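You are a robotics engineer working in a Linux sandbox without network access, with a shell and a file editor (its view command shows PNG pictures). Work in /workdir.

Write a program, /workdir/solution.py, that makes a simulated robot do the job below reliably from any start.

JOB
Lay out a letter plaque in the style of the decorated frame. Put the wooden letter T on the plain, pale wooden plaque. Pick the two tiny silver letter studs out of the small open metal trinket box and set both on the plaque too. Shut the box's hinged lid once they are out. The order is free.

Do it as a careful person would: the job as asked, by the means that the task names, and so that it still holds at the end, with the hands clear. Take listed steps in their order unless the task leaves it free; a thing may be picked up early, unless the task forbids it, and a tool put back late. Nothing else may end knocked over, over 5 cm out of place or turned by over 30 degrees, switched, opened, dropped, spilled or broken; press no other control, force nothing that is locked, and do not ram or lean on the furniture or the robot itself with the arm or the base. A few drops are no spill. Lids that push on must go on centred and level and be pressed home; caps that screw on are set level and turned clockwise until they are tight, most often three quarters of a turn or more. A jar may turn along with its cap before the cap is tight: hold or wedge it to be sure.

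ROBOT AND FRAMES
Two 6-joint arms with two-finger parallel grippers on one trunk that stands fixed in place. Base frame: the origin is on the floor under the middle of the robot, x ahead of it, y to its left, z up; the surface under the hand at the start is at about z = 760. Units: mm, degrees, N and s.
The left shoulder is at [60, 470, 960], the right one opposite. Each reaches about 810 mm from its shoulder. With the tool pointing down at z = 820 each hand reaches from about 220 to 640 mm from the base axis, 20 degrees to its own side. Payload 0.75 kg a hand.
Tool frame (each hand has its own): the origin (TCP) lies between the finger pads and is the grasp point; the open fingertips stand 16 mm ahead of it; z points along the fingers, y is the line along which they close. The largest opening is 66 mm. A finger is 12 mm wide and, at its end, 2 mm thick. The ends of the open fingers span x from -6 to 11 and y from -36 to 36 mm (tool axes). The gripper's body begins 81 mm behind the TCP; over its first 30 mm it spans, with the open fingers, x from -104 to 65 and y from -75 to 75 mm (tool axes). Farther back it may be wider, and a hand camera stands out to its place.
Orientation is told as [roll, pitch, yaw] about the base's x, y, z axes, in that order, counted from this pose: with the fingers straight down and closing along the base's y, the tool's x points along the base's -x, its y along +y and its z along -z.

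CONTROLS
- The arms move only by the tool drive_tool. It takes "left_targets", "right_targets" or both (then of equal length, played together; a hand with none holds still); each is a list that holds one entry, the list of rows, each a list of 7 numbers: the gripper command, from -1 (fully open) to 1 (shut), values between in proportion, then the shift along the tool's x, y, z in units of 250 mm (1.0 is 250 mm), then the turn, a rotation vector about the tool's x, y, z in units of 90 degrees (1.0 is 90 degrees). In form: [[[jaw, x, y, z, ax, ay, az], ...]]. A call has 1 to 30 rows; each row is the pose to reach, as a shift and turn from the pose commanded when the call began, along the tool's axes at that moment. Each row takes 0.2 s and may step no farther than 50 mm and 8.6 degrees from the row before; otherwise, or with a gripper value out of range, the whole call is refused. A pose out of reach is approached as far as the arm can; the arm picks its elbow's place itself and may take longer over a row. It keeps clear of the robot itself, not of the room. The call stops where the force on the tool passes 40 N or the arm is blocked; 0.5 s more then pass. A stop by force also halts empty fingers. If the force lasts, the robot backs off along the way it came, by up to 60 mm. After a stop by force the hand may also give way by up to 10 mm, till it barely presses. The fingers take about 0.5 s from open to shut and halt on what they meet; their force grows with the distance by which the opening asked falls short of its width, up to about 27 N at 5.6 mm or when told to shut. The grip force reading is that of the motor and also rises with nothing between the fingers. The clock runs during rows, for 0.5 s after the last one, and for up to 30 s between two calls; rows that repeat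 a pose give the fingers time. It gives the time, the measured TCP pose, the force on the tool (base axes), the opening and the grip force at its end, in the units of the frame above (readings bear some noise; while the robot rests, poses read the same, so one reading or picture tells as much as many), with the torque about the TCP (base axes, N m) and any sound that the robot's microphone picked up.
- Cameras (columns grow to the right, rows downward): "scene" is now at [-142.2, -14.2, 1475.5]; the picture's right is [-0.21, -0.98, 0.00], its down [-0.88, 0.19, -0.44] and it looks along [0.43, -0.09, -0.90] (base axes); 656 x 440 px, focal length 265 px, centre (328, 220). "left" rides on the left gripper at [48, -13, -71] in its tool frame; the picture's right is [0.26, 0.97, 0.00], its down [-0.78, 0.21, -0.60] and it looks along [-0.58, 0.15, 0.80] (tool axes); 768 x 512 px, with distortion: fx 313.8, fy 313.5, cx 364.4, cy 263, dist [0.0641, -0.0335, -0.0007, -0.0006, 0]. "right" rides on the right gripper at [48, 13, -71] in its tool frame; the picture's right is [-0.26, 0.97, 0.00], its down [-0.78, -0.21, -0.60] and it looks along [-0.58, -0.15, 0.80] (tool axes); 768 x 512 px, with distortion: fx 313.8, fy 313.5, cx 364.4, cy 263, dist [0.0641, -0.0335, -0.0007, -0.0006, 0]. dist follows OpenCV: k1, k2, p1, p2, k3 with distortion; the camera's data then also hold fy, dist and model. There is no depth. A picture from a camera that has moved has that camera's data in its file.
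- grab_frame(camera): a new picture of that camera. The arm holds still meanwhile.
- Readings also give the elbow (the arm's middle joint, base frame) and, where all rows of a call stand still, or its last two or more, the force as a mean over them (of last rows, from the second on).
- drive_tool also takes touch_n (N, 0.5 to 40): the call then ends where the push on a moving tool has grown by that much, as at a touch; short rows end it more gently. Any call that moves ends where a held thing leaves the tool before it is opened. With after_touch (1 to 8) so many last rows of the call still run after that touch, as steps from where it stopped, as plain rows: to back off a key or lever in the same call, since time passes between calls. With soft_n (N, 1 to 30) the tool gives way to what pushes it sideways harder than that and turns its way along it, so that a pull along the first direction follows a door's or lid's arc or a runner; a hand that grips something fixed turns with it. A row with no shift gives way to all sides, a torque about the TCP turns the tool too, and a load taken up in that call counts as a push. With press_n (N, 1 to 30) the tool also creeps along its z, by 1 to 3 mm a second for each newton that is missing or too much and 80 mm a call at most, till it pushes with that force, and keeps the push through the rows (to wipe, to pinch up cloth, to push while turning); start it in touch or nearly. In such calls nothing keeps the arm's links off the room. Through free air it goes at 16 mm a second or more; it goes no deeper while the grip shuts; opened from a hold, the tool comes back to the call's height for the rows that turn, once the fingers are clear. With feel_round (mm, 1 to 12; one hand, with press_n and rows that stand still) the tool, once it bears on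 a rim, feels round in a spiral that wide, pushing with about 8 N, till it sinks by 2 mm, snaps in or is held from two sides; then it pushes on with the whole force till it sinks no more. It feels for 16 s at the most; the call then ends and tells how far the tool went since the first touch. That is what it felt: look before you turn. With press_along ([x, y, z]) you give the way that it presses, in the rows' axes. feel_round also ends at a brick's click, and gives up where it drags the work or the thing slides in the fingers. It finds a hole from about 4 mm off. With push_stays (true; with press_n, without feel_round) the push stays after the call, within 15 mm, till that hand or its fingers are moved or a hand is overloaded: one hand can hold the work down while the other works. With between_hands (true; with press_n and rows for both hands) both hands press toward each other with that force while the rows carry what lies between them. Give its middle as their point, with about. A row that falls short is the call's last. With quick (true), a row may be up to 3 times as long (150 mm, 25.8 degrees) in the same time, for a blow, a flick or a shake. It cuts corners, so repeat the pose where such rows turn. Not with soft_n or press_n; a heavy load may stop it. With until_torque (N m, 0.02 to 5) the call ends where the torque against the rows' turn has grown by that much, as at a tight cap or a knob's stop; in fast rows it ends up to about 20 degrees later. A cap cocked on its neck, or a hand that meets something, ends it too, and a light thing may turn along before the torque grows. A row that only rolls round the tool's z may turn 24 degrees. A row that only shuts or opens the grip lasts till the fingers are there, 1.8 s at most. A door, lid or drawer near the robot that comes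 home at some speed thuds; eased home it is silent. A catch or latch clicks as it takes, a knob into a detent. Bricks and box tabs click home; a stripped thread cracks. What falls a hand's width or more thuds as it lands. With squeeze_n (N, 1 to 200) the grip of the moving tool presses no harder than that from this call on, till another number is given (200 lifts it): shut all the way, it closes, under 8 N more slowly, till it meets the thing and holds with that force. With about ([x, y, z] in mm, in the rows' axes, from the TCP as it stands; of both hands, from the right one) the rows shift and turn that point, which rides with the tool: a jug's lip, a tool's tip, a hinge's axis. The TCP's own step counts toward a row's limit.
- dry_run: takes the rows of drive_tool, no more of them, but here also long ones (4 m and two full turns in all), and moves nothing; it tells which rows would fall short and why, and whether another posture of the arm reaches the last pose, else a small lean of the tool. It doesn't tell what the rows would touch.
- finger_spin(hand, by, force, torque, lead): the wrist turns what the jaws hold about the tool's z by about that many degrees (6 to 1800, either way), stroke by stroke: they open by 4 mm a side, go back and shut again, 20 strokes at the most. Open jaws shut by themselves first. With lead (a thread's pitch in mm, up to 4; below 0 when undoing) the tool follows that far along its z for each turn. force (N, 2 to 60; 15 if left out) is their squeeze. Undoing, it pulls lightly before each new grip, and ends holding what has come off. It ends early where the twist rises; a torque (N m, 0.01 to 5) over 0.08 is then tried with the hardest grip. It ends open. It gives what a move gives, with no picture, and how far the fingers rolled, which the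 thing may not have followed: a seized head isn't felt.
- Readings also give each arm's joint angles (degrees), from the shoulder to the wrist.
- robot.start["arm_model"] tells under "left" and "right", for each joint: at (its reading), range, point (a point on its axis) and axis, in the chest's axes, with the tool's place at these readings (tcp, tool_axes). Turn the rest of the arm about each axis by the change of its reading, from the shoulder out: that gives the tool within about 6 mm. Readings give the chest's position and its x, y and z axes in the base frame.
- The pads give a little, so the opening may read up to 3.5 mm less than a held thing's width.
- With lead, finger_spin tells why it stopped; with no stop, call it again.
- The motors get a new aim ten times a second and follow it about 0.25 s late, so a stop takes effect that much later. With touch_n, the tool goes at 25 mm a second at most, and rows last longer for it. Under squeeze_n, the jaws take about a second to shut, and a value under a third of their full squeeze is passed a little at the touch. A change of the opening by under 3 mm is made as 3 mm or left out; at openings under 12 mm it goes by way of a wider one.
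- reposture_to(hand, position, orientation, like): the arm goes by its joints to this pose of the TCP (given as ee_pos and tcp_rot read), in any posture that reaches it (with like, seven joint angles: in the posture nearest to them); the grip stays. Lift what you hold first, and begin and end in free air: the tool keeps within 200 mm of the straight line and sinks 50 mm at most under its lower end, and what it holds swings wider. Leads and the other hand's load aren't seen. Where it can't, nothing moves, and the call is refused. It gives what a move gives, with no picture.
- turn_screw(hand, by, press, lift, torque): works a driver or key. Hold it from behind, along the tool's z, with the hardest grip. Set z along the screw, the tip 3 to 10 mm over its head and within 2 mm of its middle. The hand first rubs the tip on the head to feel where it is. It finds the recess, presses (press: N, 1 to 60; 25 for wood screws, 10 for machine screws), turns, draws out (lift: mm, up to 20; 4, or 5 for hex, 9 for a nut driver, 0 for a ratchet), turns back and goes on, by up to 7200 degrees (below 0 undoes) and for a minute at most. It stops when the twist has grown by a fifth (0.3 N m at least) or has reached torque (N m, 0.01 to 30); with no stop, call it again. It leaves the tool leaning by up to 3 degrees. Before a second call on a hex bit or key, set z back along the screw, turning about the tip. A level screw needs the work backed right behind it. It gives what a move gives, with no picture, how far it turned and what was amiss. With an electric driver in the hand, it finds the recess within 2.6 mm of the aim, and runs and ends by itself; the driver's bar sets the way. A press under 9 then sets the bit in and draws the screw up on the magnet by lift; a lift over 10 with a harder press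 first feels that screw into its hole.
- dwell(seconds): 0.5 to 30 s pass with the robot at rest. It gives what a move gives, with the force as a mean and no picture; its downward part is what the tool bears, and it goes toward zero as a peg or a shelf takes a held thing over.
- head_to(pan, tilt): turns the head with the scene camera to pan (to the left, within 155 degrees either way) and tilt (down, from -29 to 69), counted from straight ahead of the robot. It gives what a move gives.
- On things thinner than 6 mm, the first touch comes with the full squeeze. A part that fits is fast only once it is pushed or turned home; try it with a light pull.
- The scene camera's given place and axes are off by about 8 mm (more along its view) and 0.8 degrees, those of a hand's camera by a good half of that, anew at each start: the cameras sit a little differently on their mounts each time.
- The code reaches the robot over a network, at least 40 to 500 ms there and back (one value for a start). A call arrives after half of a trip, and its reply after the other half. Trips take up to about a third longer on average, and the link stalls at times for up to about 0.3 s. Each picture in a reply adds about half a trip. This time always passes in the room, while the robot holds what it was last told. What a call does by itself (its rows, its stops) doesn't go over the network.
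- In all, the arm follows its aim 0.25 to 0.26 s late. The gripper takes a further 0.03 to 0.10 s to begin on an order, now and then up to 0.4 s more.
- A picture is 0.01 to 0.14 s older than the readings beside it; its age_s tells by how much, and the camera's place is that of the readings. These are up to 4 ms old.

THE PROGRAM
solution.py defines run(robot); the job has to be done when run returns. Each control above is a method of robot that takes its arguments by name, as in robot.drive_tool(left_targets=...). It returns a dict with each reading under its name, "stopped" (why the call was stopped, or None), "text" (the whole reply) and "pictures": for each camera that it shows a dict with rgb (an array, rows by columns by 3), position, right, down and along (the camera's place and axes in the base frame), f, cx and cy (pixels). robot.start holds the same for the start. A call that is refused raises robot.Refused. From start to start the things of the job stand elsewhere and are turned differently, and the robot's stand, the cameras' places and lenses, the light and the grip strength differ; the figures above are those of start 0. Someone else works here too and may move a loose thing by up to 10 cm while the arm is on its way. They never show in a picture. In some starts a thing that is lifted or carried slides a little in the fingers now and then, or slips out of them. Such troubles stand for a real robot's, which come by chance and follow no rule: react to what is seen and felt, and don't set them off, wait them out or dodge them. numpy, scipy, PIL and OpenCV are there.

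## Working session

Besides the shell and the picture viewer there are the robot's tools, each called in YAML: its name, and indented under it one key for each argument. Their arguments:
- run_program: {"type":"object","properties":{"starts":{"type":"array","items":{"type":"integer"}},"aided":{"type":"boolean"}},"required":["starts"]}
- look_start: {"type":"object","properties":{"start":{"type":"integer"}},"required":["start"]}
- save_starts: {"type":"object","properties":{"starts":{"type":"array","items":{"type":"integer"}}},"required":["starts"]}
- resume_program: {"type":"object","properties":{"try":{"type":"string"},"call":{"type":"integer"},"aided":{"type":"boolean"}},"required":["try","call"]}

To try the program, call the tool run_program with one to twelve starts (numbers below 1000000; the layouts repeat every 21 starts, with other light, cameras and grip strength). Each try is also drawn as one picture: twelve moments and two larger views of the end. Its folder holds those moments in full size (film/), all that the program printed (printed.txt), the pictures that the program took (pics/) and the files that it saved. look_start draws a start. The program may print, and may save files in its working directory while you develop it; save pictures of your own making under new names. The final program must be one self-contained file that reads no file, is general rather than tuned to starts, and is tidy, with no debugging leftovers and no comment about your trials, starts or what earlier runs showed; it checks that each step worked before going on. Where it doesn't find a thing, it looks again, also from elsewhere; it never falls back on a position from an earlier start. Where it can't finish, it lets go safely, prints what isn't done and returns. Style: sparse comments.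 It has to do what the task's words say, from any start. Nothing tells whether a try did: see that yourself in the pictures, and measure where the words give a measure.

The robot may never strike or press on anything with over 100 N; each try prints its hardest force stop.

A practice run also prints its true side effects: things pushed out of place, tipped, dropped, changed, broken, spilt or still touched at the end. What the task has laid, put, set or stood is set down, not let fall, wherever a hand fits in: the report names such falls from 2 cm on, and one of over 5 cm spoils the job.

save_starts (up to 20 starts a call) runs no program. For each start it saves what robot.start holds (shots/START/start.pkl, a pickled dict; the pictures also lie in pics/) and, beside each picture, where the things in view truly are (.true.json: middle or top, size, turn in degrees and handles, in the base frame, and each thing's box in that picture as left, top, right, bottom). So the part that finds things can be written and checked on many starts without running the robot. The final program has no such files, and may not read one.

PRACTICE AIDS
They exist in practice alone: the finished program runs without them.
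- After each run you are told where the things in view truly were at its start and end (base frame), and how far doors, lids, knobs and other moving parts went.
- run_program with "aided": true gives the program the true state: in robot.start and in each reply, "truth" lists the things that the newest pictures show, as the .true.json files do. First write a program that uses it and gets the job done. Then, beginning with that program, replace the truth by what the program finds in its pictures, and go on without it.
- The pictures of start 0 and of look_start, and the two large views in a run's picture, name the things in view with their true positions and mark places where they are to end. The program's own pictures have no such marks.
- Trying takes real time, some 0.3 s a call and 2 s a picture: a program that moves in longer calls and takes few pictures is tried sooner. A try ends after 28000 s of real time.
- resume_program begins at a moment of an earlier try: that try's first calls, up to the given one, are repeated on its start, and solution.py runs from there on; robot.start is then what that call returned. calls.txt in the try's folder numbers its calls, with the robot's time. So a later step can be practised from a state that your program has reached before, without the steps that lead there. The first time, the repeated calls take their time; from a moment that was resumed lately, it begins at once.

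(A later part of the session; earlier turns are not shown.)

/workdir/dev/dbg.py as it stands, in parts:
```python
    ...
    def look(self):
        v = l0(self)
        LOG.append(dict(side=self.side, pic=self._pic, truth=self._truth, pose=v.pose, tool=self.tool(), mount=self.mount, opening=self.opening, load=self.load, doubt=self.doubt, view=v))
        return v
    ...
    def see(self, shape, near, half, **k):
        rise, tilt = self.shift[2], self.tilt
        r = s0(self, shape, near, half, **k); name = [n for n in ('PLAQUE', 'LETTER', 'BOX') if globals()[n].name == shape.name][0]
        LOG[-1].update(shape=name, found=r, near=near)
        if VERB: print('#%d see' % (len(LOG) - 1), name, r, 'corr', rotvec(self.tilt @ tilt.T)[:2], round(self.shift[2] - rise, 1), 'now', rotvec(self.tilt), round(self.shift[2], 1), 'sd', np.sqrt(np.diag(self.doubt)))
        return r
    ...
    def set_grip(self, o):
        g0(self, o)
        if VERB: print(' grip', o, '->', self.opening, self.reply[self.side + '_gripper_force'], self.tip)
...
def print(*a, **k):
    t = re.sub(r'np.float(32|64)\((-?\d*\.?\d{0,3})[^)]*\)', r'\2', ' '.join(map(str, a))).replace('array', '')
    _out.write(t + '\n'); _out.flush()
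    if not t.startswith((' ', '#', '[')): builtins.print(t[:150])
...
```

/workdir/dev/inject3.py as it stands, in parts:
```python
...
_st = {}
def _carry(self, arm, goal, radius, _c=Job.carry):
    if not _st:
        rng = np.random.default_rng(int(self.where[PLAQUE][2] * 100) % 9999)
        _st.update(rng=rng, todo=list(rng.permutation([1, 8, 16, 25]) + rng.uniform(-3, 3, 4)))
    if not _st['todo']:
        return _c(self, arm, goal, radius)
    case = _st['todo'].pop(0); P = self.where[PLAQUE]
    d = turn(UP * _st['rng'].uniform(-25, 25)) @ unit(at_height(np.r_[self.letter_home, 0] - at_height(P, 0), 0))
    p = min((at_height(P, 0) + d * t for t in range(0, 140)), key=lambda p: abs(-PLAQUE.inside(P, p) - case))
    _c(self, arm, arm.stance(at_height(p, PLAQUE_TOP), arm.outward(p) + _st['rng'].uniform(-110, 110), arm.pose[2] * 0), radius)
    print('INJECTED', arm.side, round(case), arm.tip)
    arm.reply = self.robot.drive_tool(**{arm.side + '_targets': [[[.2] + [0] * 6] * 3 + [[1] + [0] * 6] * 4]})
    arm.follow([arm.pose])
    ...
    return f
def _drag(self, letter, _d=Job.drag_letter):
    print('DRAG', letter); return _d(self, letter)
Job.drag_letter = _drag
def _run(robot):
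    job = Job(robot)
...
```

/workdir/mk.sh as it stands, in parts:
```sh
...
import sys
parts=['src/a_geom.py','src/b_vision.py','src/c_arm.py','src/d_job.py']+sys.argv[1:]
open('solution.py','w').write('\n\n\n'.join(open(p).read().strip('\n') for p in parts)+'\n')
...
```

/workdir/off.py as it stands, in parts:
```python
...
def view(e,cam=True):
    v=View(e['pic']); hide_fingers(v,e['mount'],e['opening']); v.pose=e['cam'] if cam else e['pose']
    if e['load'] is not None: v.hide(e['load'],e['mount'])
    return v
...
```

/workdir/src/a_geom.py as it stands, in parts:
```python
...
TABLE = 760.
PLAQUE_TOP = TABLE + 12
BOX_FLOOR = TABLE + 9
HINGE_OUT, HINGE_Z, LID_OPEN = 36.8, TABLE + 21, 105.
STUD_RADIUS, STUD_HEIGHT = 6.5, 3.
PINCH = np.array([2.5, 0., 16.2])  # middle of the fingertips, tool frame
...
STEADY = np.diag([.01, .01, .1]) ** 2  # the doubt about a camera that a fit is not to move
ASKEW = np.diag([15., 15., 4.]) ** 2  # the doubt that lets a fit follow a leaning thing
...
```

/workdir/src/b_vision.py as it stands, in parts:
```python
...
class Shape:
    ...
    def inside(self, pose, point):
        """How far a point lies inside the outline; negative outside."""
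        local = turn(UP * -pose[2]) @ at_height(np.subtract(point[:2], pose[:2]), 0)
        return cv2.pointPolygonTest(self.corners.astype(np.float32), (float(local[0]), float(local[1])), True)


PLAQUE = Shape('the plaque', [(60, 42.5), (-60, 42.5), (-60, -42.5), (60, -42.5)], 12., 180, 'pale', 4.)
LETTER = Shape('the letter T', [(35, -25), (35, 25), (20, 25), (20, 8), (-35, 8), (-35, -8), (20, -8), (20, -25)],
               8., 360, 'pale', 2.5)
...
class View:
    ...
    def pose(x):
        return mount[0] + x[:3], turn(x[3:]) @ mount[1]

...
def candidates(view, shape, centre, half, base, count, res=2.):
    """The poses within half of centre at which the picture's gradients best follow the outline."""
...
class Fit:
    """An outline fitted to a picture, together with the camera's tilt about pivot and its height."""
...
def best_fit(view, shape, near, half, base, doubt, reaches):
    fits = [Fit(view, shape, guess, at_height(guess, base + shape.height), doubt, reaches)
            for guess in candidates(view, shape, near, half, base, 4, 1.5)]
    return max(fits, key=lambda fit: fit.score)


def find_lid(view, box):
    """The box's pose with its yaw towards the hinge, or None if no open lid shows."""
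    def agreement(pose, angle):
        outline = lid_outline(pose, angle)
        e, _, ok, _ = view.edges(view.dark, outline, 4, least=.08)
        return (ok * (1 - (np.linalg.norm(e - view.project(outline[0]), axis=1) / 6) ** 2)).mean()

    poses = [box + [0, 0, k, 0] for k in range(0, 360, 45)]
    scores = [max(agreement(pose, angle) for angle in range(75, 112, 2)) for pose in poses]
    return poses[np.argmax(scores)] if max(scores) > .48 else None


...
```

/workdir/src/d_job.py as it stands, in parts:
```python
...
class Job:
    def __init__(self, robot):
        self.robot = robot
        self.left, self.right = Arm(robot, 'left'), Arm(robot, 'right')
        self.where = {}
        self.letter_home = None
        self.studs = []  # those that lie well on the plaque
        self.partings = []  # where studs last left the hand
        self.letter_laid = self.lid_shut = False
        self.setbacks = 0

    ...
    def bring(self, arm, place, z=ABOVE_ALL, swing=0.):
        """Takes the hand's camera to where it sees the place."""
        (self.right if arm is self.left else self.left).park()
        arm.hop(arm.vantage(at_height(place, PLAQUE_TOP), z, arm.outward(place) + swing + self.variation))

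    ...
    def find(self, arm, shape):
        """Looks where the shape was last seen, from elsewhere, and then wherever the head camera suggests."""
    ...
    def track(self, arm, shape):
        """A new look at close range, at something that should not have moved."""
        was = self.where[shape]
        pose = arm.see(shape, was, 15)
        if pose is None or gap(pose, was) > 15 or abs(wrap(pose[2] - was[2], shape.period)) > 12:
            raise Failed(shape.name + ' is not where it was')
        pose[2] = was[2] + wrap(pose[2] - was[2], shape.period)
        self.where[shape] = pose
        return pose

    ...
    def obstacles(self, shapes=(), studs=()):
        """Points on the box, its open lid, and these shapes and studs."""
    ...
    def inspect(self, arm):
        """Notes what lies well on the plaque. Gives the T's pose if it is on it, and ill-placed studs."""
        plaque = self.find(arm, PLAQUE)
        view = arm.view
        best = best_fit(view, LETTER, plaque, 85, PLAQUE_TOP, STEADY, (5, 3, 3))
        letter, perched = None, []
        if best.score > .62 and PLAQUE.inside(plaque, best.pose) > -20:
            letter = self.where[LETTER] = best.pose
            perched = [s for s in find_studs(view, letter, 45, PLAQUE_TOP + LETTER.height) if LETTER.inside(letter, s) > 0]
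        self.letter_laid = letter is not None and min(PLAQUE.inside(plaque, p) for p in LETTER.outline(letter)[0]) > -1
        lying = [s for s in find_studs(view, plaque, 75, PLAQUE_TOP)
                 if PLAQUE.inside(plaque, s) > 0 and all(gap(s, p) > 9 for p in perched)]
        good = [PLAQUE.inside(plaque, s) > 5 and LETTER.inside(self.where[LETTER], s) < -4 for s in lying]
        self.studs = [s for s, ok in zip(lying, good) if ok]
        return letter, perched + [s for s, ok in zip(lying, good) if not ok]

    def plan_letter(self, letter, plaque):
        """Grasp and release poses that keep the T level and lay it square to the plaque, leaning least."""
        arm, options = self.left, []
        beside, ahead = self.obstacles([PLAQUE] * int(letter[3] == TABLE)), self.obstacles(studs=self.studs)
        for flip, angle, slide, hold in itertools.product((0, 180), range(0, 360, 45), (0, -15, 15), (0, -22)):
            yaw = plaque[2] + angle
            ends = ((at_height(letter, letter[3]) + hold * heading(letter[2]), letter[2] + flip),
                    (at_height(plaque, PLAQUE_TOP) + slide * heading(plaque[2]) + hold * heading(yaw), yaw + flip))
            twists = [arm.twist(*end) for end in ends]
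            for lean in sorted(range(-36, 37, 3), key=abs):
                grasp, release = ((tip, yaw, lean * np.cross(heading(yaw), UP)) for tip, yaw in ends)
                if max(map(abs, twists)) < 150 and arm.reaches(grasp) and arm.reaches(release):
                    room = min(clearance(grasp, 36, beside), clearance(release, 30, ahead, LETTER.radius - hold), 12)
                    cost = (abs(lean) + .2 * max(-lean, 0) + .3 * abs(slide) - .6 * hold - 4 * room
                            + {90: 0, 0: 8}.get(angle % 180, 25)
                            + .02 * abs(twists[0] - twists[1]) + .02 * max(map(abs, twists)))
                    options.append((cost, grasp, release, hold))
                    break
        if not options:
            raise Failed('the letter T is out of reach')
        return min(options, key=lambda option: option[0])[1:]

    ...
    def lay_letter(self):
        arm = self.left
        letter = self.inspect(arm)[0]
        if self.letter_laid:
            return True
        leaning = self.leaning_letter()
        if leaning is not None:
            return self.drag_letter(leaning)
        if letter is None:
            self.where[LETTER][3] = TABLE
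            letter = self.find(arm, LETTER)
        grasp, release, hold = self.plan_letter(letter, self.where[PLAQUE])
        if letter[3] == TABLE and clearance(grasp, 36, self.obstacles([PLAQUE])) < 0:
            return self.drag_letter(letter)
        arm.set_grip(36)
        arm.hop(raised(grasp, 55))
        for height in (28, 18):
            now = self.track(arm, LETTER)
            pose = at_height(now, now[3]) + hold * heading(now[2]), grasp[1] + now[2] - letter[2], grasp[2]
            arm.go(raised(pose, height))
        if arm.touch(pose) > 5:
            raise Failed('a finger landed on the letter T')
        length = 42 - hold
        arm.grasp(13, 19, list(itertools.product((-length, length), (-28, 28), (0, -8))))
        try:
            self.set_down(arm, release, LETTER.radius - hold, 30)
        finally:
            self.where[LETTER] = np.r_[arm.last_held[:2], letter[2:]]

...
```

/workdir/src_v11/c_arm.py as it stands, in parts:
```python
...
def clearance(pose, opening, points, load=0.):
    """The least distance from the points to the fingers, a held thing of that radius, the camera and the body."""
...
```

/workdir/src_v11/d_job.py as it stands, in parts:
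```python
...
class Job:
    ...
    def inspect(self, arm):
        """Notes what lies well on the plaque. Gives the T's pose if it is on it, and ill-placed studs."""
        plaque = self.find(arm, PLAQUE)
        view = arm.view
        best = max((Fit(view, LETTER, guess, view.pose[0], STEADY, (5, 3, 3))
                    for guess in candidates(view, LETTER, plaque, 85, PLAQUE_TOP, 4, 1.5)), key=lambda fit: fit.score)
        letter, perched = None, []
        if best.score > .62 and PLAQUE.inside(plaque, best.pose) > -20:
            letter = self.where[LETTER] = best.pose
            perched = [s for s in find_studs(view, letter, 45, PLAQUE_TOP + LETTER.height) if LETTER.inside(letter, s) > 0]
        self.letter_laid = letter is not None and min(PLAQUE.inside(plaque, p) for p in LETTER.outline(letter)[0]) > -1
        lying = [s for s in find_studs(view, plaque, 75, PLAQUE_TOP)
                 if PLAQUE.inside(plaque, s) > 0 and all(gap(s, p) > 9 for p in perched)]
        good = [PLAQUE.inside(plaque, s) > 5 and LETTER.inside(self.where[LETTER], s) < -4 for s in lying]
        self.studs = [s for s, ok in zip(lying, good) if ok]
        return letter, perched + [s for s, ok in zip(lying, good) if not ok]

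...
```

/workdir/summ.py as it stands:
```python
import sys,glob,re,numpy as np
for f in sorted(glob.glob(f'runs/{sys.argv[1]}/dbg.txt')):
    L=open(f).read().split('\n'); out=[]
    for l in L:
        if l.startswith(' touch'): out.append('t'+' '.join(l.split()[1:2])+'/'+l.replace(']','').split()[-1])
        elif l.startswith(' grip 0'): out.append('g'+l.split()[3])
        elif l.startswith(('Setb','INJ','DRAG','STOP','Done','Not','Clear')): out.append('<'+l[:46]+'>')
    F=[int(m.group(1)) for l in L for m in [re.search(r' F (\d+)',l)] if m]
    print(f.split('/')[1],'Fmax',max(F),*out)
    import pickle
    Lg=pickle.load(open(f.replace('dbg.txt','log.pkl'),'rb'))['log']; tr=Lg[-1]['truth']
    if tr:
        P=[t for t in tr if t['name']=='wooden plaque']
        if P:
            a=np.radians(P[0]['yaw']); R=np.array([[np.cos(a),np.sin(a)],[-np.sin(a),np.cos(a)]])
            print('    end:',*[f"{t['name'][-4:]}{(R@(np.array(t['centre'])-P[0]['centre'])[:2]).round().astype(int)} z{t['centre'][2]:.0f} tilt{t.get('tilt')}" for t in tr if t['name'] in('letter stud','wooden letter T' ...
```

run_program:
  starts: [3,4,6]
  aided: true

```text
start 3: the program ran to its end; ended at 795 s after 383 calls; force stops 0; side effects: none; picture: runs/016_start3/film.png
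truly, at the start (base frame, mm): wooden letter T middle [359.0, 224.0, 764.0], turned 130.0 degrees; wooden plaque middle [339.0, 87.0, 766.0], turned 53.0 degrees; letter stud middle [436.0, -36.0, 771.0], turned -90.0 degrees; letter stud middle [428.0, -61.0, 771.0], turned -90.0 degrees; trinket box lid middle [459.0, -5.0, 816.0], turned to 105.0 degrees (shut 0.0, open 105.0); trinket box middle [440.0, -50.0, 770.0], turned -90.0 degrees; hole press lever middle [566.0, -310.0, 895.0], turned to -0.0 degrees (shut 0.0, open 30.0); chipboard scrap middle [540.0, -101.0, 761.0], turned -65.0 degrees; chipboard scrap middle [532.0, -230.0, 761.0], turned -20.0 degrees; self-adhesive rose middle [620.0, -180.0, 766.0], turned -16.0 degrees; hole press pin middle [615.0, -310.0, 830.0], slid to -0.0 (shut 0.0, open 22.0); waxed backing card middle [630.0, -158.0, 760.0], turned -98.0 degrees; self-adhesive rose middle [640.0, -135.0, 766.0], turned -53.0 degrees; chipboard scrap middle [601.0, 339.0, 761.0], turned -105.0 degrees; hole press middle [602.0, -310.0, 810.0], turned -90.0 degrees; ink pad middle [590.0, 430.0, 768.0], turned -90.0 degrees
truly, at the end (base frame, mm): wooden letter T middle [378.0, 134.0, 774.0], turned -32.0 degrees; wooden plaque middle [337.0, 82.0, 766.0], turned 57.0 degrees; letter stud middle [436.0, -36.0, 771.0], turned -90.0 degrees; letter stud middle [428.0, -61.0, 771.0], turned -90.0 degrees; trinket box lid middle [459.0, -5.0, 816.0], turned to 105.0 degrees (shut 0.0, open 105.0); hole press lever middle [566.0, -310.0, 895.0], turned to -0.0 degrees (shut 0.0, open 30.0); embosser crank middle [543.0, -590.0, 872.0], turned to 0.0 degrees (shut 0.0, open 720.0); ink pad middle [590.0, 430.0, 768.0], turned -90.0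 degrees; rubber stamp middle [550.0, 540.0, 774.0], turned -90.0 degrees; hole press pin middle [615.0, -310.0, 830.0], slid to -0.0 (shut 0.0, open 22.0); right desk drawer middle [431.0, -450.0, 653.0], slid to 0.0 (shut 0.0, open 320.0); chipboard scrap middle [532.0, -230.0, 761.0], turned -20.0 degrees; chipboard scrap middle [601.0, 339.0, 761.0], turned -105.0 degrees; embosser bed middle [625.0, -528.0, 798.0], slid to 0.0 (shut 0.0, open 120.0); hole press middle [602.0, -310.0, 810.0], turned -90.0 degrees; rubber stamp middle [605.0, 540.0, 774.0], turned -85.0 degrees
truly, parts that move: trinket box lid turns from 0 (shut) to 105 (open) degrees: 105 at the start, 105 to 105 on the way, 105 at the end; hole press lever turns from 0 (shut) to 30 (open) degrees: -0 at the start, -0 to -0 on the way, -0 at the end; hole press pin slides from 0 (shut) to 22 (open) mm: -0 at the start, -0 to -0 on the way, -0 at the end; embosser crank turns from 0 (shut) to 720 (open) degrees: 0 at the start, 0 to 0 on the way, 0 at the end; right desk drawer slides from 0 (shut) to 320 (open) mm: 0 at the start, 0 to 0 on the way, 0 at the end; embosser bed slides from 0 (shut) to 120 (open) mm: 0 at the start, 0 to 0 on the way, 0 at the end; embosser roller turns from 0 (shut) to 360 (open) degrees: -0 at the start, -0 to -0 on the way, -0 at the end; middle desk drawer slides from 0 (shut) to 320 (open) mm: 0 at the start, 0 to 0 on the way, 0 at the end
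INJECTED left 7 [377.9 152.8 792.3]
Setback: it slipped out of the fingers
INJECTED left 14 [356.7 177.4 798.7]
Setback: it slipped out of the fingers
DRAG [360.8 177.1 151.2 760. ]
INJECTED left 26 [355.3 187.8 798.7]
Setback: it slipped out of the fingers
DRAG [359.8 192.5  68.7 767. ]
INJECTED left 4 [376.2 144.9 794. ]
Setback: it slipped out of the fingers
DRAG [388.6 141.6  60.6 767. ]
Setback: the letter T was not found
Setback: the letter T was not found
Setback: the letter T was not found
Setback: the letter T was not found
Setback: the letter T was not found
Setback: the letter T was not found
Setback: the letter T was not found
Setback: the letter T was not found
Setback: the letter T was not found
Not done

start 4: the program ran to its end; ended at 605 s after 333 calls; force stops 0; side effects: none; picture: runs/016_start4/film.png
truly, at the start (base frame, mm): wooden letter T middle [441.0, 177.0, 764.0], turned -155.0 degrees; wooden plaque middle [368.0, 41.0, 766.0], turned 6.0 degrees; letter stud middle [386.0, -86.0, 771.0], turned -90.0 degrees; letter stud middle [378.0, -111.0, 771.0], turned -90.0 degrees; trinket box lid middle [409.0, -55.0, 816.0], turned to 105.0 degrees (shut 0.0, open 105.0); trinket box middle [390.0, -100.0, 770.0], turned -90.0 degrees; chipboard scrap middle [490.0, -151.0, 761.0], turned -65.0 degrees; hole press lever middle [516.0, -360.0, 895.0], turned to -0.0 degrees (shut 0.0, open 30.0); chipboard scrap middle [482.0, -280.0, 761.0], turned -20.0 degrees; self-adhesive rose middle [570.0, -230.0, 766.0], turned -16.0 degrees; waxed backing card middle [580.0, -208.0, 760.0], turned -98.0 degrees; self-adhesive rose middle [590.0, -185.0, 766.0], turned -53.0 degrees; hole press pin middle [565.0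, -360.0, 830.0], slid to -0.0 (shut 0.0, open 22.0); hole press middle [552.0, -360.0, 810.0], turned -90.0 degrees; chipboard scrap middle [551.0, 289.0, 761.0], turned -105.0 degrees; sequin pot lid middle [643.0, 2.0, 778.0], turned -90.0 degrees
truly, at the end (base frame, mm): wooden letter T middle [376.0, 38.0, 776.0], turned -173.0 degrees; wooden plaque middle [375.0, 39.0, 766.0], turned 7.0 degrees; letter stud middle [386.0, -86.0, 771.0], turned -90.0 degrees; letter stud middle [378.0, -111.0, 771.0], turned -90.0 degrees; trinket box lid middle [409.0, -55.0, 816.0], turned to 105.0 degrees (shut 0.0, open 105.0); hole press lever middle [516.0, -360.0, 895.0], turned to -0.0 degrees (shut 0.0, open 30.0); rubber stamp middle [500.0, 490.0, 774.0], turned -90.0 degrees; embosser crank middle [493.0, -640.0, 872.0], turned to 0.0 degrees (shut 0.0, open 720.0); hole press pin middle [565.0, -360.0, 830.0], slid to -0.0 (shut 0.0, open 22.0); ink pad middle [540.0, 380.0, 768.0], turned -90.0 degrees; chipboard scrap middle [482.0, -280.0, 761.0], turned -20.0 degrees; rubber stamp middle [555.0, 490.0, 774.0], turned -85.0 degrees; hole press middle [552.0, -360.0, 810.0], turned -90.0 degrees; chipboard scrap middle [551.0, 289.0, 761.0], turned -105.0 degrees; right desk drawer middle [381.0, -500.0, 653.0], slid to 0.0 (shut 0.0, open 320.0); embosser bed middle [575.0, -578.0, 798.0], slid to 0.0 (shut 0.0, open 120.0)
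truly, parts that move: trinket box lid turns from 0 (shut) to 105 (open) degrees: 105 at the start, 105 to 105 on the way, 105 at the end; hole press lever turns from 0 (shut) to 30 (open) degrees: -0 at the start, -0 to -0 on the way, -0 at the end; hole press pin slides from 0 (shut) to 22 (open) mm: -0 at the start, -0 to -0 on the way, -0 at the end; embosser crank turns from 0 (shut) to 720 (open) degrees: 0 at the start, 0 to 0 on the way, 0 at the end; embosser bed slides from 0 (shut) to 120 (open) mm: 0 at the start, 0 to 0 on the way, 0 at the end; embosser roller turns from 0 (shut) to 360 (open) degrees: -0 at the start, -0 to -0 on the way, -0 at the end; left desk drawer slides from 0 (shut) to 320 (open) mm: 0 at the start, 0 to 0 on the way, 0 at the end; right desk drawer slides from 0 (shut) to 320 (open) mm: 0 at the start, 0 to 0 on the way, 0 at the end
INJECTED left 9 [374.3  98.5 794.9]
Setback: it slipped out of the fingers
DRAG [371.1 104.5 279.9 767. ]
Setback: the letter T is not where it was
DRAG [369.9 112.1 278.6 767. ]
Setback: the letter T was not found
INJECTED left 13 [390.  104.4 795.7]
Setback: it slipped out of the fingers
DRAG [377.5 121.6 237.3 767. ]
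INJECTED left 25 [430.7 121.3 793.2]
Setback: it slipped out of the fingers
DRAG [446.6 116.3 264.3 767. ]
Setback: the letter T is not where it was
DRAG [448.1 124.8 266.4 767. ]
INJECTED left 1 [388.   90.6 798.2]
Setback: it slipped out of the fingers
Done.

start 6: the program ran to its end; ended at 736 s after 392 calls; force stops 0; side effects: none; picture: runs/016_start6/film.png
truly, at the start (base frame, mm): wooden letter T middle [382.0, 195.0, 764.0], turned -145.0 degrees; wooden plaque middle [288.0, 37.0, 766.0], turned -16.0 degrees; letter stud middle [386.0, -86.0, 771.0], turned -90.0 degrees; letter stud middle [378.0, -111.0, 771.0], turned -90.0 degrees; trinket box lid middle [409.0, -55.0, 816.0], turned to 105.0 degrees (shut 0.0, open 105.0); hole press lever middle [516.0, -360.0, 895.0], turned to -0.0 degrees (shut 0.0, open 30.0); trinket box middle [390.0, -100.0, 770.0], turned -90.0 degrees; chipboard scrap middle [490.0, -151.0, 761.0], turned -65.0 degrees; chipboard scrap middle [482.0, -280.0, 761.0], turned -20.0 degrees; self-adhesive rose middle [570.0, -230.0, 766.0], turned -16.0 degrees; waxed backing card middle [580.0, -208.0, 760.0], turned -98.0 degrees; self-adhesive rose middle [590.0, -185.0, 766.0], turned -53.0 degrees; hole press middle [552.0, -360.0, 810.0], turned -90.0 degrees; chipboard scrap middle [551.0, 289.0, 761.0], turned -105.0 degrees; pink craft mat middle [608.0, 50.0, 761.0], turned -103.0 degrees; chipboard scrap middle [681.0, -264.0, 761.0], turned -130.0 degrees
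truly, at the end (base frame, mm): wooden letter T middle [297.0, 27.0, 776.0], turned 162.0 degrees; wooden plaque middle [295.0, 28.0, 766.0], turned -18.0 degrees; letter stud middle [386.0, -86.0, 771.0], turned -90.0 degrees; letter stud middle [378.0, -111.0, 771.0], turned -90.0 degrees; trinket box lid middle [409.0, -55.0, 816.0], turned to 105.0 degrees (shut 0.0, open 105.0); hole press lever middle [516.0, -360.0, 895.0], turned to -0.0 degrees (shut 0.0, open 30.0); rubber stamp middle [500.0, 490.0, 774.0], turned -90.0 degrees; embosser crank middle [493.0, -640.0, 872.0], turned to 0.0 degrees (shut 0.0, open 720.0); hole press pin middle [565.0, -360.0, 830.0], slid to -0.0 (shut 0.0, open 22.0); ink pad middle [540.0, 380.0, 768.0], turned -90.0 degrees; chipboard scrap middle [482.0, -280.0, 761.0], turned -20.0 degrees; rubber stamp middle [555.0, 490.0, 774.0], turned -85.0 degrees; hole press middle [552.0, -360.0, 810.0], turned -90.0 degrees; chipboard scrap middle [551.0, 289.0, 761.0], turned -105.0 degrees; embosser bed middle [575.0, -578.0, 798.0], slid to 0.0 (shut 0.0, open 120.0); right desk drawer middle [381.0, -500.0, 653.0], slid to 0.0 (shut 0.0, open 320.0)
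truly, parts that move: trinket box lid turns from 0 (shut) to 105 (open) degrees: 105 at the start, 105 to 105 on the way, 105 at the end; hole press lever turns from 0 (shut) to 30 (open) degrees: -0 at the start, -0 to -0 on the way, -0 at the end; embosser crank turns from 0 (shut) to 720 (open) degrees: 0 at the start, 0 to 0 on the way, 0 at the end; embosser bed slides from 0 (shut) to 120 (open) mm: 0 at the start, 0 to 0 on the way, 0 at the end; roller yoke slides from 0 (shut) to 3 (open) mm: -0 at the start, -0 to -0 on the way, -0 at the end; embosser roller turns from 0 (shut) to 360 (open) degrees: -0 at the start, -0 to -0 on the way, -0 at the end; hole press pin slides from 0 (shut) to 22 (open) mm: -0 at the start, -0 to -0 on the way, -0 at the end; left desk drawer slides from 0 (shut) to 320 (open) mm: 0 at the start, 0 to 0 on the way, 0 at the end
INJECTED left 10 [318.4  84.8 794.4]
Setback: it slipped out of the fingers
DRAG [317.8  88.9 262.8 767. ]
Setback: the letter T is not where it was
DRAG [321.2  94.1 264.1 767. ]
INJECTED left 25 [355.5  86.8 796.1]
Setback: it slipped out of the fingers
DRAG [357.4  89.8  52.5 767. ]
INJECTED left 18 [310.4  90.6 798.2]
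Setback: it slipped out of the fingers
DRAG [308.5  90.6  34.8 767. ]
INJECTED left 0 [316.3  71.  796.4]
Setback: it slipped out of the fingers
DRAG [317.1  75.3 354.6 767. ]
DRAG [321.5  76.6 352.4 767. ]
DRAG [323.5  80.3 350.6 767. ]
DRAG [326.5  82.4 350.  767. ]
DRAG [328.9  82.8 351.4 767. ]
DRAG [333.   85.6 353.7 760. ]
Not done
```

```bash
cd /workdir && for s in 3 4 6; do echo == $s; grep -h "fit\|INJ\|DRAG\|Setback: the" runs/016_start$s/dbg.txt | cut -c1-140 | head -42; done; grep -A16 DRAG runs/016_start6/dbg.txt | head -18 | cut -c1-140
```

```text
== 3
#5 fit 772.0 [381.9  93.5  53.5 772. ] [-0.  0.  0.] 0.39 1.0 [([359.0, 224.0, 764.0], 220.0, 0)]
INJECTED left 7 [377.9 152.8 792.3]
#9 fit 772.0 [377.4 150.8 219.8 772. ] [-0.  0. -0.] 1.0 0.94 [([372.0, 144.0, 776.0], 219.0, 0)]
#10 fit 767.0 [380.2 151.8 220.1 767. ] [ 0.6  3.4 -5.6] 0.99 1.0 [([372.0, 144.0, 776.0], 219.0, 0)]
INJECTED left 14 [356.7 177.4 798.7]
#13 fit 772.0 [351.3 144.9  61.9 772. ] [-0. -0. -0.] 0.42 0.92 [([353.0, 169.0, 764.0], 151.0, 0)]
#14 fit 767.0 [361.4 177.2 151.3 767. ] [-0.7 -0.2  2.6] 1.0 1.0 [([353.0, 169.0, 764.0], 151.0, 0)]
DRAG [360.8 177.1 151.2 760. ]
#16 fit 772.0 [383.   96.   56.6 772. ] [-0.  0. -0.] 0.36 1.0 [([357.0, 172.0, 764.0], 151.0, 0)]
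INJECTED left 26 [355.3 187.8 798.7]
#21 fit 772.0 [363.6 137.2 147.7 772. ] [ 0. -0.  0.] 0.39 1.0 [([351.0, 182.0, 770.0], 68.0, 11)]
#22 fit 767.0 [359.8 192.5  68.7 767. ] [ 8.9 -2.2 -1.1] 1.0 1.0 [([351.0, 182.0, 770.0], 68.0, 11)]
DRAG [359.8 192.5  68.7 767. ]
#23 fit 772.0 [381.   93.   57.1 772. ] [-0.  0. -0.] 0.41 1.0 [([352.0, 183.0, 770.0], 68.0, 10)]
INJECTED left 4 [376.2 144.9 794. ]
#28 fit 772.0 [384.5 136.2  67.9 772. ] [ 0. -0. -0.] 0.54 0.77 [([378.0, 132.0, 775.0], 60.0, 19)]
#29 fit 767.0 [388.6 141.6  60.6 767. ] [15.1 -6.5 -4. ] 1.0 1.0 [([378.0, 132.0, 775.0], 60.0, 19)]
DRAG [388.6 141.6  60.6 767. ]
#30 fit 772.0 [383.3 137.9  65.8 772. ] [ 0. -0.  0.] 0.65 0.84 [([378.0, 134.0, 774.0], 58.0, 18)]
Setback: the letter T was not found
#36 fit 772.0 [383.1 138.9  65.2 772. ] [ 0. -0. -0.] 0.55 1.0 [([378.0, 134.0, 774.0], 58.0, 18)]
Setback: the letter T was not found
#42 fit 772.0 [382.2 137.4  66.6 772. ] [ 0. -0. -0.] 0.55 1.0 [([378.0, 134.0, 774.0], 58.0, 18)]
Setback: the letter T was not found
#48 fit 772.0 [382.1 136.5  66.6 772. ] [ 0. -0.  0.] 0.57 0.85 [([378.0, 134.0, 774.0], 58.0, 18)]
Setback: the letter T was not found
#54 fit 772.0 [383.  138.5  65.2 772. ] [ 0.  0. -0.] 0.54 1.0 [([378.0, 134.0, 774.0], 58.0, 18)]
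Setback: the letter T was not found
#60 fit 772.0 [382.1 137.5  66.7 772. ] [ 0. -0. -0.] 0.57 1.0 [([378.0, 134.0, 774.0], 58.0, 18)]
Setback: the letter T was not found
#66 fit 772.0 [315.7  79.4 237.9 772. ] [0. 0. 0.] 0.28 1.0 [([378.0, 134.0, 774.0], 58.0, 18)]
Setback: the letter T was not found
#72 fit 772.0 [382.8 138.5  65.2 772. ] [ 0. -0. -0.] 0.56 1.0 [([378.0, 134.0, 774.0], 58.0, 18)]
Setback: the letter T was not found
#78 fit 772.0 [382.4 137.4  66.6 772. ] [ 0. -0. -0.] 0.58 1.0 [([378.0, 134.0, 774.0], 58.0, 18)]
Setback: the letter T was not found
== 4
#5 fit 772.0 [346.3  12.6 186.3 772. ] [-0.  0. -0.] 0.38 0.95 [([441.0, 177.0, 764.0], -65.0, 0)]
INJECTED left 9 [374.3  98.5 794.9]
#9 fit 772.0 [369.6 104.6 285.1 772. ] [ 0. -0.  0.] 0.59 1.0 [([371.0, 99.0, 772.0], -81.0, 14)]
#10 fit 767.0 [371.1 104.5 279.9 767. ] [12.9  2.4 -0.7] 0.97 1.0 [([371.0, 99.0, 772.0], -81.0, 14)]
DRAG [371.1 104.5 279.9 767. ]
#11 fit 772.0 [370.1 111.  283.5 772. ] [ 0. -0.  0.] 0.62 1.0 [([372.0, 107.0, 771.0], -82.0, 12)]
Setback: the letter T is not where it was
#16 fit 772.0 [370.6 111.9 279.8 772. ] [ 0.  0. -0.] 0.88 0.83 [([372.0, 107.0, 771.0], -82.0, 12)]
#17 fit 767.0 [369.9 112.1 278.6 767. ] [ 9.4  2.6 -2.3] 1.0 1.0 [([372.0, 107.0, 771.0], -82.0, 12)]
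DRAG [369.9 112.1 278.6 767. ]
#18 fit 772.0 [373.7 120.  278.8 772. ] [ 0.  0. -0.] 0.85 0.81 [([375.0, 114.0, 770.0], -82.0, 11)]
Setback: the letter T was not found
#24 fit 772.0 [373.3 120.1 281.  772. ] [0. 0. 0.] 0.66 1.0 [([375.0, 114.0, 770.0], -82.0, 11)]
INJECTED left 13 [390.  104.4 795.7]
#30 fit 772.0 [377.7 122.  238.5 772. ] [ 0.  0. -0.] 0.46 1.0 [([380.0, 115.0, 770.0], 238.0, 21)]
#31 fit 767.0 [377.5 121.6 237.3 767. ] [14.4  9.4 -1.7] 0.98 1.0 [([380.0, 115.0, 770.0], 238.0, 21)]
DRAG [377.5 121.6 237.3 767. ]
#32 fit 772.0 [381.6 130.9 236.7 772. ] [0. 0. 0.] 0.66 1.0 [([385.0, 125.0, 768.0], 236.0, 14)]
INJECTED left 25 [430.7 121.3 793.2]
#38 fit 772.0 [396.5  17.2   7.3 772. ] [-0. -0. -0.] 0.38 1.0 [([446.0, 111.0, 769.0], 263.0, 16)]
#39 fit 767.0 [446.6 116.3 264.3 767. ] [  2.8 -15.2   1.3] 1.0 1.0 [([446.0, 111.0, 769.0], 263.0, 16)]
DRAG [446.6 116.3 264.3 767. ]
#40 fit 772.0 [397.   17.3   7.6 772. ] [-0. -0. -0.] 0.38 1.0 [([447.0, 121.0, 768.0], 266.0, 15)]
Setback: the letter T is not where it was
#45 fit 772.0 [396.8  15.9   7.9 772. ] [0. 0. 0.] 0.38 1.0 [([447.0, 121.0, 768.0], 266.0, 15)]
#46 fit 767.0 [448.1 124.8 266.4 767. ] [  3.9 -13.8   1.4] 0.96 1.0 [([447.0, 121.0, 768.0], 266.0, 15)]
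DRAG [448.1 124.8 266.4 767. ]
#47 fit 772.0 [396.3  15.9   8.2 772. ] [0. 0. 0.] 0.38 1.0 [([448.0, 133.0, 764.0], 268.0, 0)]
INJECTED left 1 [388.   90.6 798.2]
#52 fit 772.0 [385.4  88.2 277.7 772. ] [0. 0. 0.] 0.93 1.0 [([385.0, 85.0, 776.0], -83.0, 0)]
#53 fit 767.0 [384.6  87.5 277.5 767. ] [ 0.4  0.5 -4.5] 0.99 1.0 [([385.0, 85.0, 776.0], -83.0, 0)]
#57 fit 772.0 [376.8  39.6 277.7 772. ] [ 0.  0. -0.] 0.72 1.0 [([376.0, 38.0, 776.0], -83.0, 0)]
== 6
#5 fit 772.0 [205.7  36.9 254.4 772. ] [-0.  0.  0.] 0.38 1.0 [([382.0, 195.0, 764.0], -55.0, 0)]
INJECTED left 10 [318.4  84.8 794.4]
#9 fit 772.0 [315.3  89.2 269.1 772. ] [ 0. -0.  0.] 0.67 1.0 [([321.0, 89.0, 772.0], 262.0, 13)]
#10 fit 767.0 [317.8  88.9 262.8 767. ] [12.7 -3.1 -1.1] 1.0 1.0 [([321.0, 89.0, 772.0], 262.0, 13)]
DRAG [317.8  88.9 262.8 767. ]
#11 fit 772.0 [317.3  94.2 268.9 772. ] [ 0. -0.  0.] 0.62 1.0 [([324.0, 94.0, 771.0], 262.0, 12)]
Setback: the letter T is not where it was
#15 fit 772.0 [319.3  94.8 266.4 772. ] [ 0. -0.  0.] 0.74 0.99 [([324.0, 94.0, 771.0], 262.0, 12)]
#16 fit 767.0 [321.2  94.1 264.1 767. ] [ 8.6  0.3 -2.4] 0.99 1.0 [([324.0, 94.0, 771.0], 262.0, 12)]
DRAG [321.2  94.1 264.1 767. ]
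#17 fit 772.0 [323.9 102.6 265.5 772. ] [ 0. -0.  0.] 0.79 0.95 [([329.0, 100.0, 770.0], 262.0, 10)]
INJECTED left 25 [355.5  86.8 796.1]
#23 fit 772.0 [351.8  88.   56.9 772. ] [-0. -0.  0.] 0.59 1.0 [([359.0, 89.0, 771.0], 52.0, 11)]
#24 fit 767.0 [357.4  89.8  52.5 767. ] [ 7.7 -5.7 -0.5] 1.0 1.0 [([359.0, 89.0, 771.0], 52.0, 11)]
DRAG [357.4  89.8  52.5 767. ]
#25 fit 772.0 [350.6  92.4  57.  772. ] [ 0. -0.  0.] 0.56 1.0 [([359.0, 94.0, 770.0], 52.0, 10)]
INJECTED left 18 [310.4  90.6 798.2]
#30 fit 772.0 [301.7  88.   35.1 772. ] [ 0. -0.  0.] 0.57 0.98 [([310.0, 90.0, 772.0], 34.0, 14)]
#31 fit 767.0 [308.5  90.6  34.8 767. ] [  8.  -10.7  -1.9] 1.0 1.0 [([310.0, 90.0, 772.0], 34.0, 14)]
DRAG [308.5  90.6  34.8 767. ]
#32 fit 772.0 [303.2 101.2  27.4 772. ] [ 0. -0.  0.] 0.8 0.97 [([313.0, 103.0, 764.0], 27.0, 0)]
INJECTED left 0 [316.3  71.  796.4]
#37 fit 772.0 [316.8  76.8 354.  772. ] [0. 0. 0.] 0.66 1.0 [([319.0, 75.0, 774.0], -6.0, 20)]
#38 fit 767.0 [317.1  75.3 354.6 767. ] [19.  -0.8 -1.5] 1.0 1.0 [([319.0, 75.0, 774.0], -6.0, 20)]
DRAG [317.1  75.3 354.6 767. ]
#39 fit 772.0 [321.2  78.1 351.8 772. ] [0. 0. 0.] 0.64 1.0 [([324.0, 76.0, 773.0], -8.0, 18)]
#40 fit 767.0 [321.5  76.6 352.4 767. ] [17.  -0.5 -1. ] 1.0 1.0 [([324.0, 76.0, 773.0], -8.0, 18)]
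DRAG [321.5  76.6 352.4 767. ]
#41 fit 772.0 [322.2  81.1 351.4 772. ] [0. 0. 0.] 0.67 1.0 [([325.0, 79.0, 769.0], -11.0, 18)]
#42 fit 767.0 [323.5  80.3 350.6 767. ] [15.8  4.2  0.1] 1.0 1.0 [([325.0, 79.0, 769.0], -11.0, 18)]
DRAG [323.5  80.3 350.6 767. ]
#43 fit 772.0 [325.1  83.5 351.1 772. ] [0. 0. 0.] 0.65 1.0 [([329.0, 81.0, 769.0], -11.0, 16)]
#44 fit 767.0 [326.5  82.4 350.  767. ] [14.9  3.2  0.6] 1.0 1.0 [([329.0, 81.0, 769.0], -11.0, 16)]
DRAG [326.5  82.4 350.  767. ]
#45 fit 772.0 [327.4  83.7 352.3 772. ] [0. 0. 0.] 0.68 1.0 [([331.0, 82.0, 769.0], -10.0, 16)]
#46 fit 767.0 [328.9  82.8 351.4 767. ] [14.1  3.6  0.6] 1.0 1.0 [([331.0, 82.0, 769.0], -10.0, 16)]
DRAG [328.9  82.8 351.4 767. ]
#47 fit 772.0 [327.8  85.6 353.8 772. ] [-0. -0.  0.] 0.79 1.0 [([335.0, 84.0, 764.0], -7.0, 0)]
DRAG [333.   85.6 353.7 760. ]
#50 fit 772.0 [300.8  -4.8 342.4 772. ] [-0. -0. -0.] 0.38 1.0 [([350.0, 103.0, 764.0], -10.0, 0)]
DRAG [317.8  88.9 262.8 767. ]
 grip 0 -> 0.0 14.9 [292.3  96.8 888.7]
 mv l [316.7  80.  888.7] -57 ln 0 err [-1.   2.7 -3. ] rot 0.8 F 20 w 0.0  t 115
 mv l [316.7  80.  805. ] -57 ln 0 err [ 1.1 -2.5  2. ] rot 0.2 F 8 w 0.0  t 117
 mv l [316.7  80.  798. ] -57 ln 0 err [-0.8  0.2  0.2] rot 0.3 F 9 w 0.0  t 119
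 mv l [316.7  80.  789.1] -57 ln 0 err [-1.5  1.4 -1.6] rot 0.4 F 18 w 0.0  t 120
 mv l [316.7  80.  782.5] -57 ln 0 err [ 0.9 -0.7  0.5] rot 0.3 F 16 w 0.0  t 122
 mv l [316.7  80.  779.8] -57 ln 0 err [ 2.  -2.4  2.1] rot 0.8 F 7 w 0.0  t 123
 mv l [318.7  77.6 779.2] -57 ln 0 err [-1.1  1.5  0.4] rot 0.1 F 19 w 0.0  t 125
 mv l [316.7  80.  777.1] -57 ln 0 err [ 1.1 -1.1  2.3] rot 0.1 F 19 w 0.0  t 126
 mv l [317.8  78.9 776.9] -57 ln 0 err [0.  0.  2.5] rot 0.1 F 14 w 0.0  t 128
 mv l [317.9  78.9 776.9] -57 ln 0 err [ 0.1 -0.1  2.4] rot 0.1 F 20 w 0.0  t 129
 mv l [317.9  78.7 776.7] -57 ln 0 err [ 0.2 -0.2  2.5] rot 0.1 F 23 w 0.0  t 130
 touch 4.2 then [ 1.4 -1.5  4.2]
 mv l [341.7 123.3 768. ] -57 ln 0 err [-0.8 -2.  -2.7] rot 0.7 F 11 w 0.0  t 134
 mv l [340.9 121.3 885. ] -57 ln 1 err [-0.2  2.2 -9.9] rot 1.3 F 10 w 0.0  t 137
 mv l [340.9 121.3 885. ] -57 ln 1 err [0.1 0.7 0.6] rot 0.3 F 8 w 0.0  t 138
--
```

```bash
cd /workdir && cp src_v11/d_job.py src/d_job.py && python - <<'P'
def sub(path, old, new):
    s=open(path).read(); assert s.count(old)==1,(path,old,s.count(old)); open(path,'w').write(s.replace(old,new))
sub('src/a_geom.py', '''BOX_FLOOR = TABLE + 9
''', '''BOX_FLOOR = TABLE + 9
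LEANING = TABLE + 8.5  # about the middle of a thing that leans on the plaque's edge
''')
sub('src/b_vision.py', '''def find_lid(view, box):''', '''def find_leaning(view, shape, near, half):
    fit = best_fit(view, shape, near, half, LEANING, ASKEW, (10, 6, 4, 3))
    return fit.pose if fit.match > .8 and fit.seen > .45 and np.hypot(*fit.correction[:2]) > 6 else None


def find_lid(view, box):''')
sub('src/d_job.py', '''        best = max((Fit(view, LETTER, guess, view.pose[0], STEADY, (5, 3, 3))
                    for guess in candidates(view, LETTER, plaque, 85, PLAQUE_TOP, 4, 1.5)), key=lambda fit: fit.score)
''', '''        best = best_fit(view, LETTER, plaque, 85, PLAQUE_TOP, STEADY, (5, 3, 3))
''')
sub('src/d_job.py', '''        pose = arm.see(shape, was, 15)
''', '''        pose = find_leaning(arm.look(), shape, was, 15) if was[3] == LEANING else arm.see(shape, was, 15)
''')
sub('src/d_job.py', '''    def plan_letter(self, letter, plaque):
        """Grasp and release poses that keep the T level and lay it square to the plaque, leaning least."""
        arm, options = self.left, []
        beside, ahead = self.obstacles([PLAQUE] * int(letter[3] == TABLE)), self.obstacles(studs=self.studs)
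''', '''    def find_letter(self, on_plaque):
        """The T's pose: leaning on the plaque's edge after a fall, flat on the plaque, or on the desk."""
        near = self.where[LETTER]
        if PLAQUE.inside(self.where[PLAQUE], near) > -LETTER.radius:
            self.bring(self.left, near)
            leaning = find_leaning(self.left.look(), LETTER, near, 60)
            if leaning is not None:
                return leaning
        if on_plaque is not None:
            return on_plaque
        near[3] = TABLE
        return self.find(self.left, LETTER)

    def plan_letter(self, letter, plaque):
        """Grasp and release poses that keep the T level and lay it square to the plaque, leaning least."""
        arm, options = self.left, []
        beside, ahead = self.obstacles([PLAQUE] * int(letter[3] < PLAQUE_TOP)), self.obstacles(studs=self.studs)
''')
sub('src/d_job.py', '''                    options.append((cost, grasp, release, hold))
''', '''                    options.append((cost, grasp, release, hold, 36 if clearance(grasp, 36, beside) > 2 else 25))
''')
sub('src/d_job.py', '''        letter = self.inspect(arm)[0]
        if self.letter_laid:
            return True
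        if letter is None:
            self.where[LETTER][3] = TABLE
            letter = self.find(arm, LETTER)
        grasp, release, hold = self.plan_letter(letter, self.where[PLAQUE])
        arm.set_grip(36)
''', '''        on_plaque = self.inspect(arm)[0]
        if self.letter_laid:
            return True
        letter = self.where[LETTER] = self.find_letter(on_plaque)
        grasp, release, hold, opening = self.plan_letter(letter, self.where[PLAQUE])
        arm.set_grip(opening)
''')
sub('dev/inject3.py', '''def _drag(self, letter, _d=Job.drag_letter):
    print('DRAG', letter); return _d(self, letter)
Job.drag_letter = _drag
''', '''def _plan(self, letter, plaque, _d=Job.plan_letter):
    _st.setdefault('home', letter[:2]); r = _d(self, letter, plaque); print('PLAN', letter, r[2:]); return r
Job.plan_letter = _plan
''')
sub('dev/inject3.py', 'if not _st:', "if 'rng' not in _st:")
sub('dev/inject3.py', 'self.letter_home', "_st['home']")
P
sed -i "s/'DRAG'/'PLAN'/" summ.py; ./mk.sh dev/dbg.py dev/inject3.py
```

```text
(no output)
```

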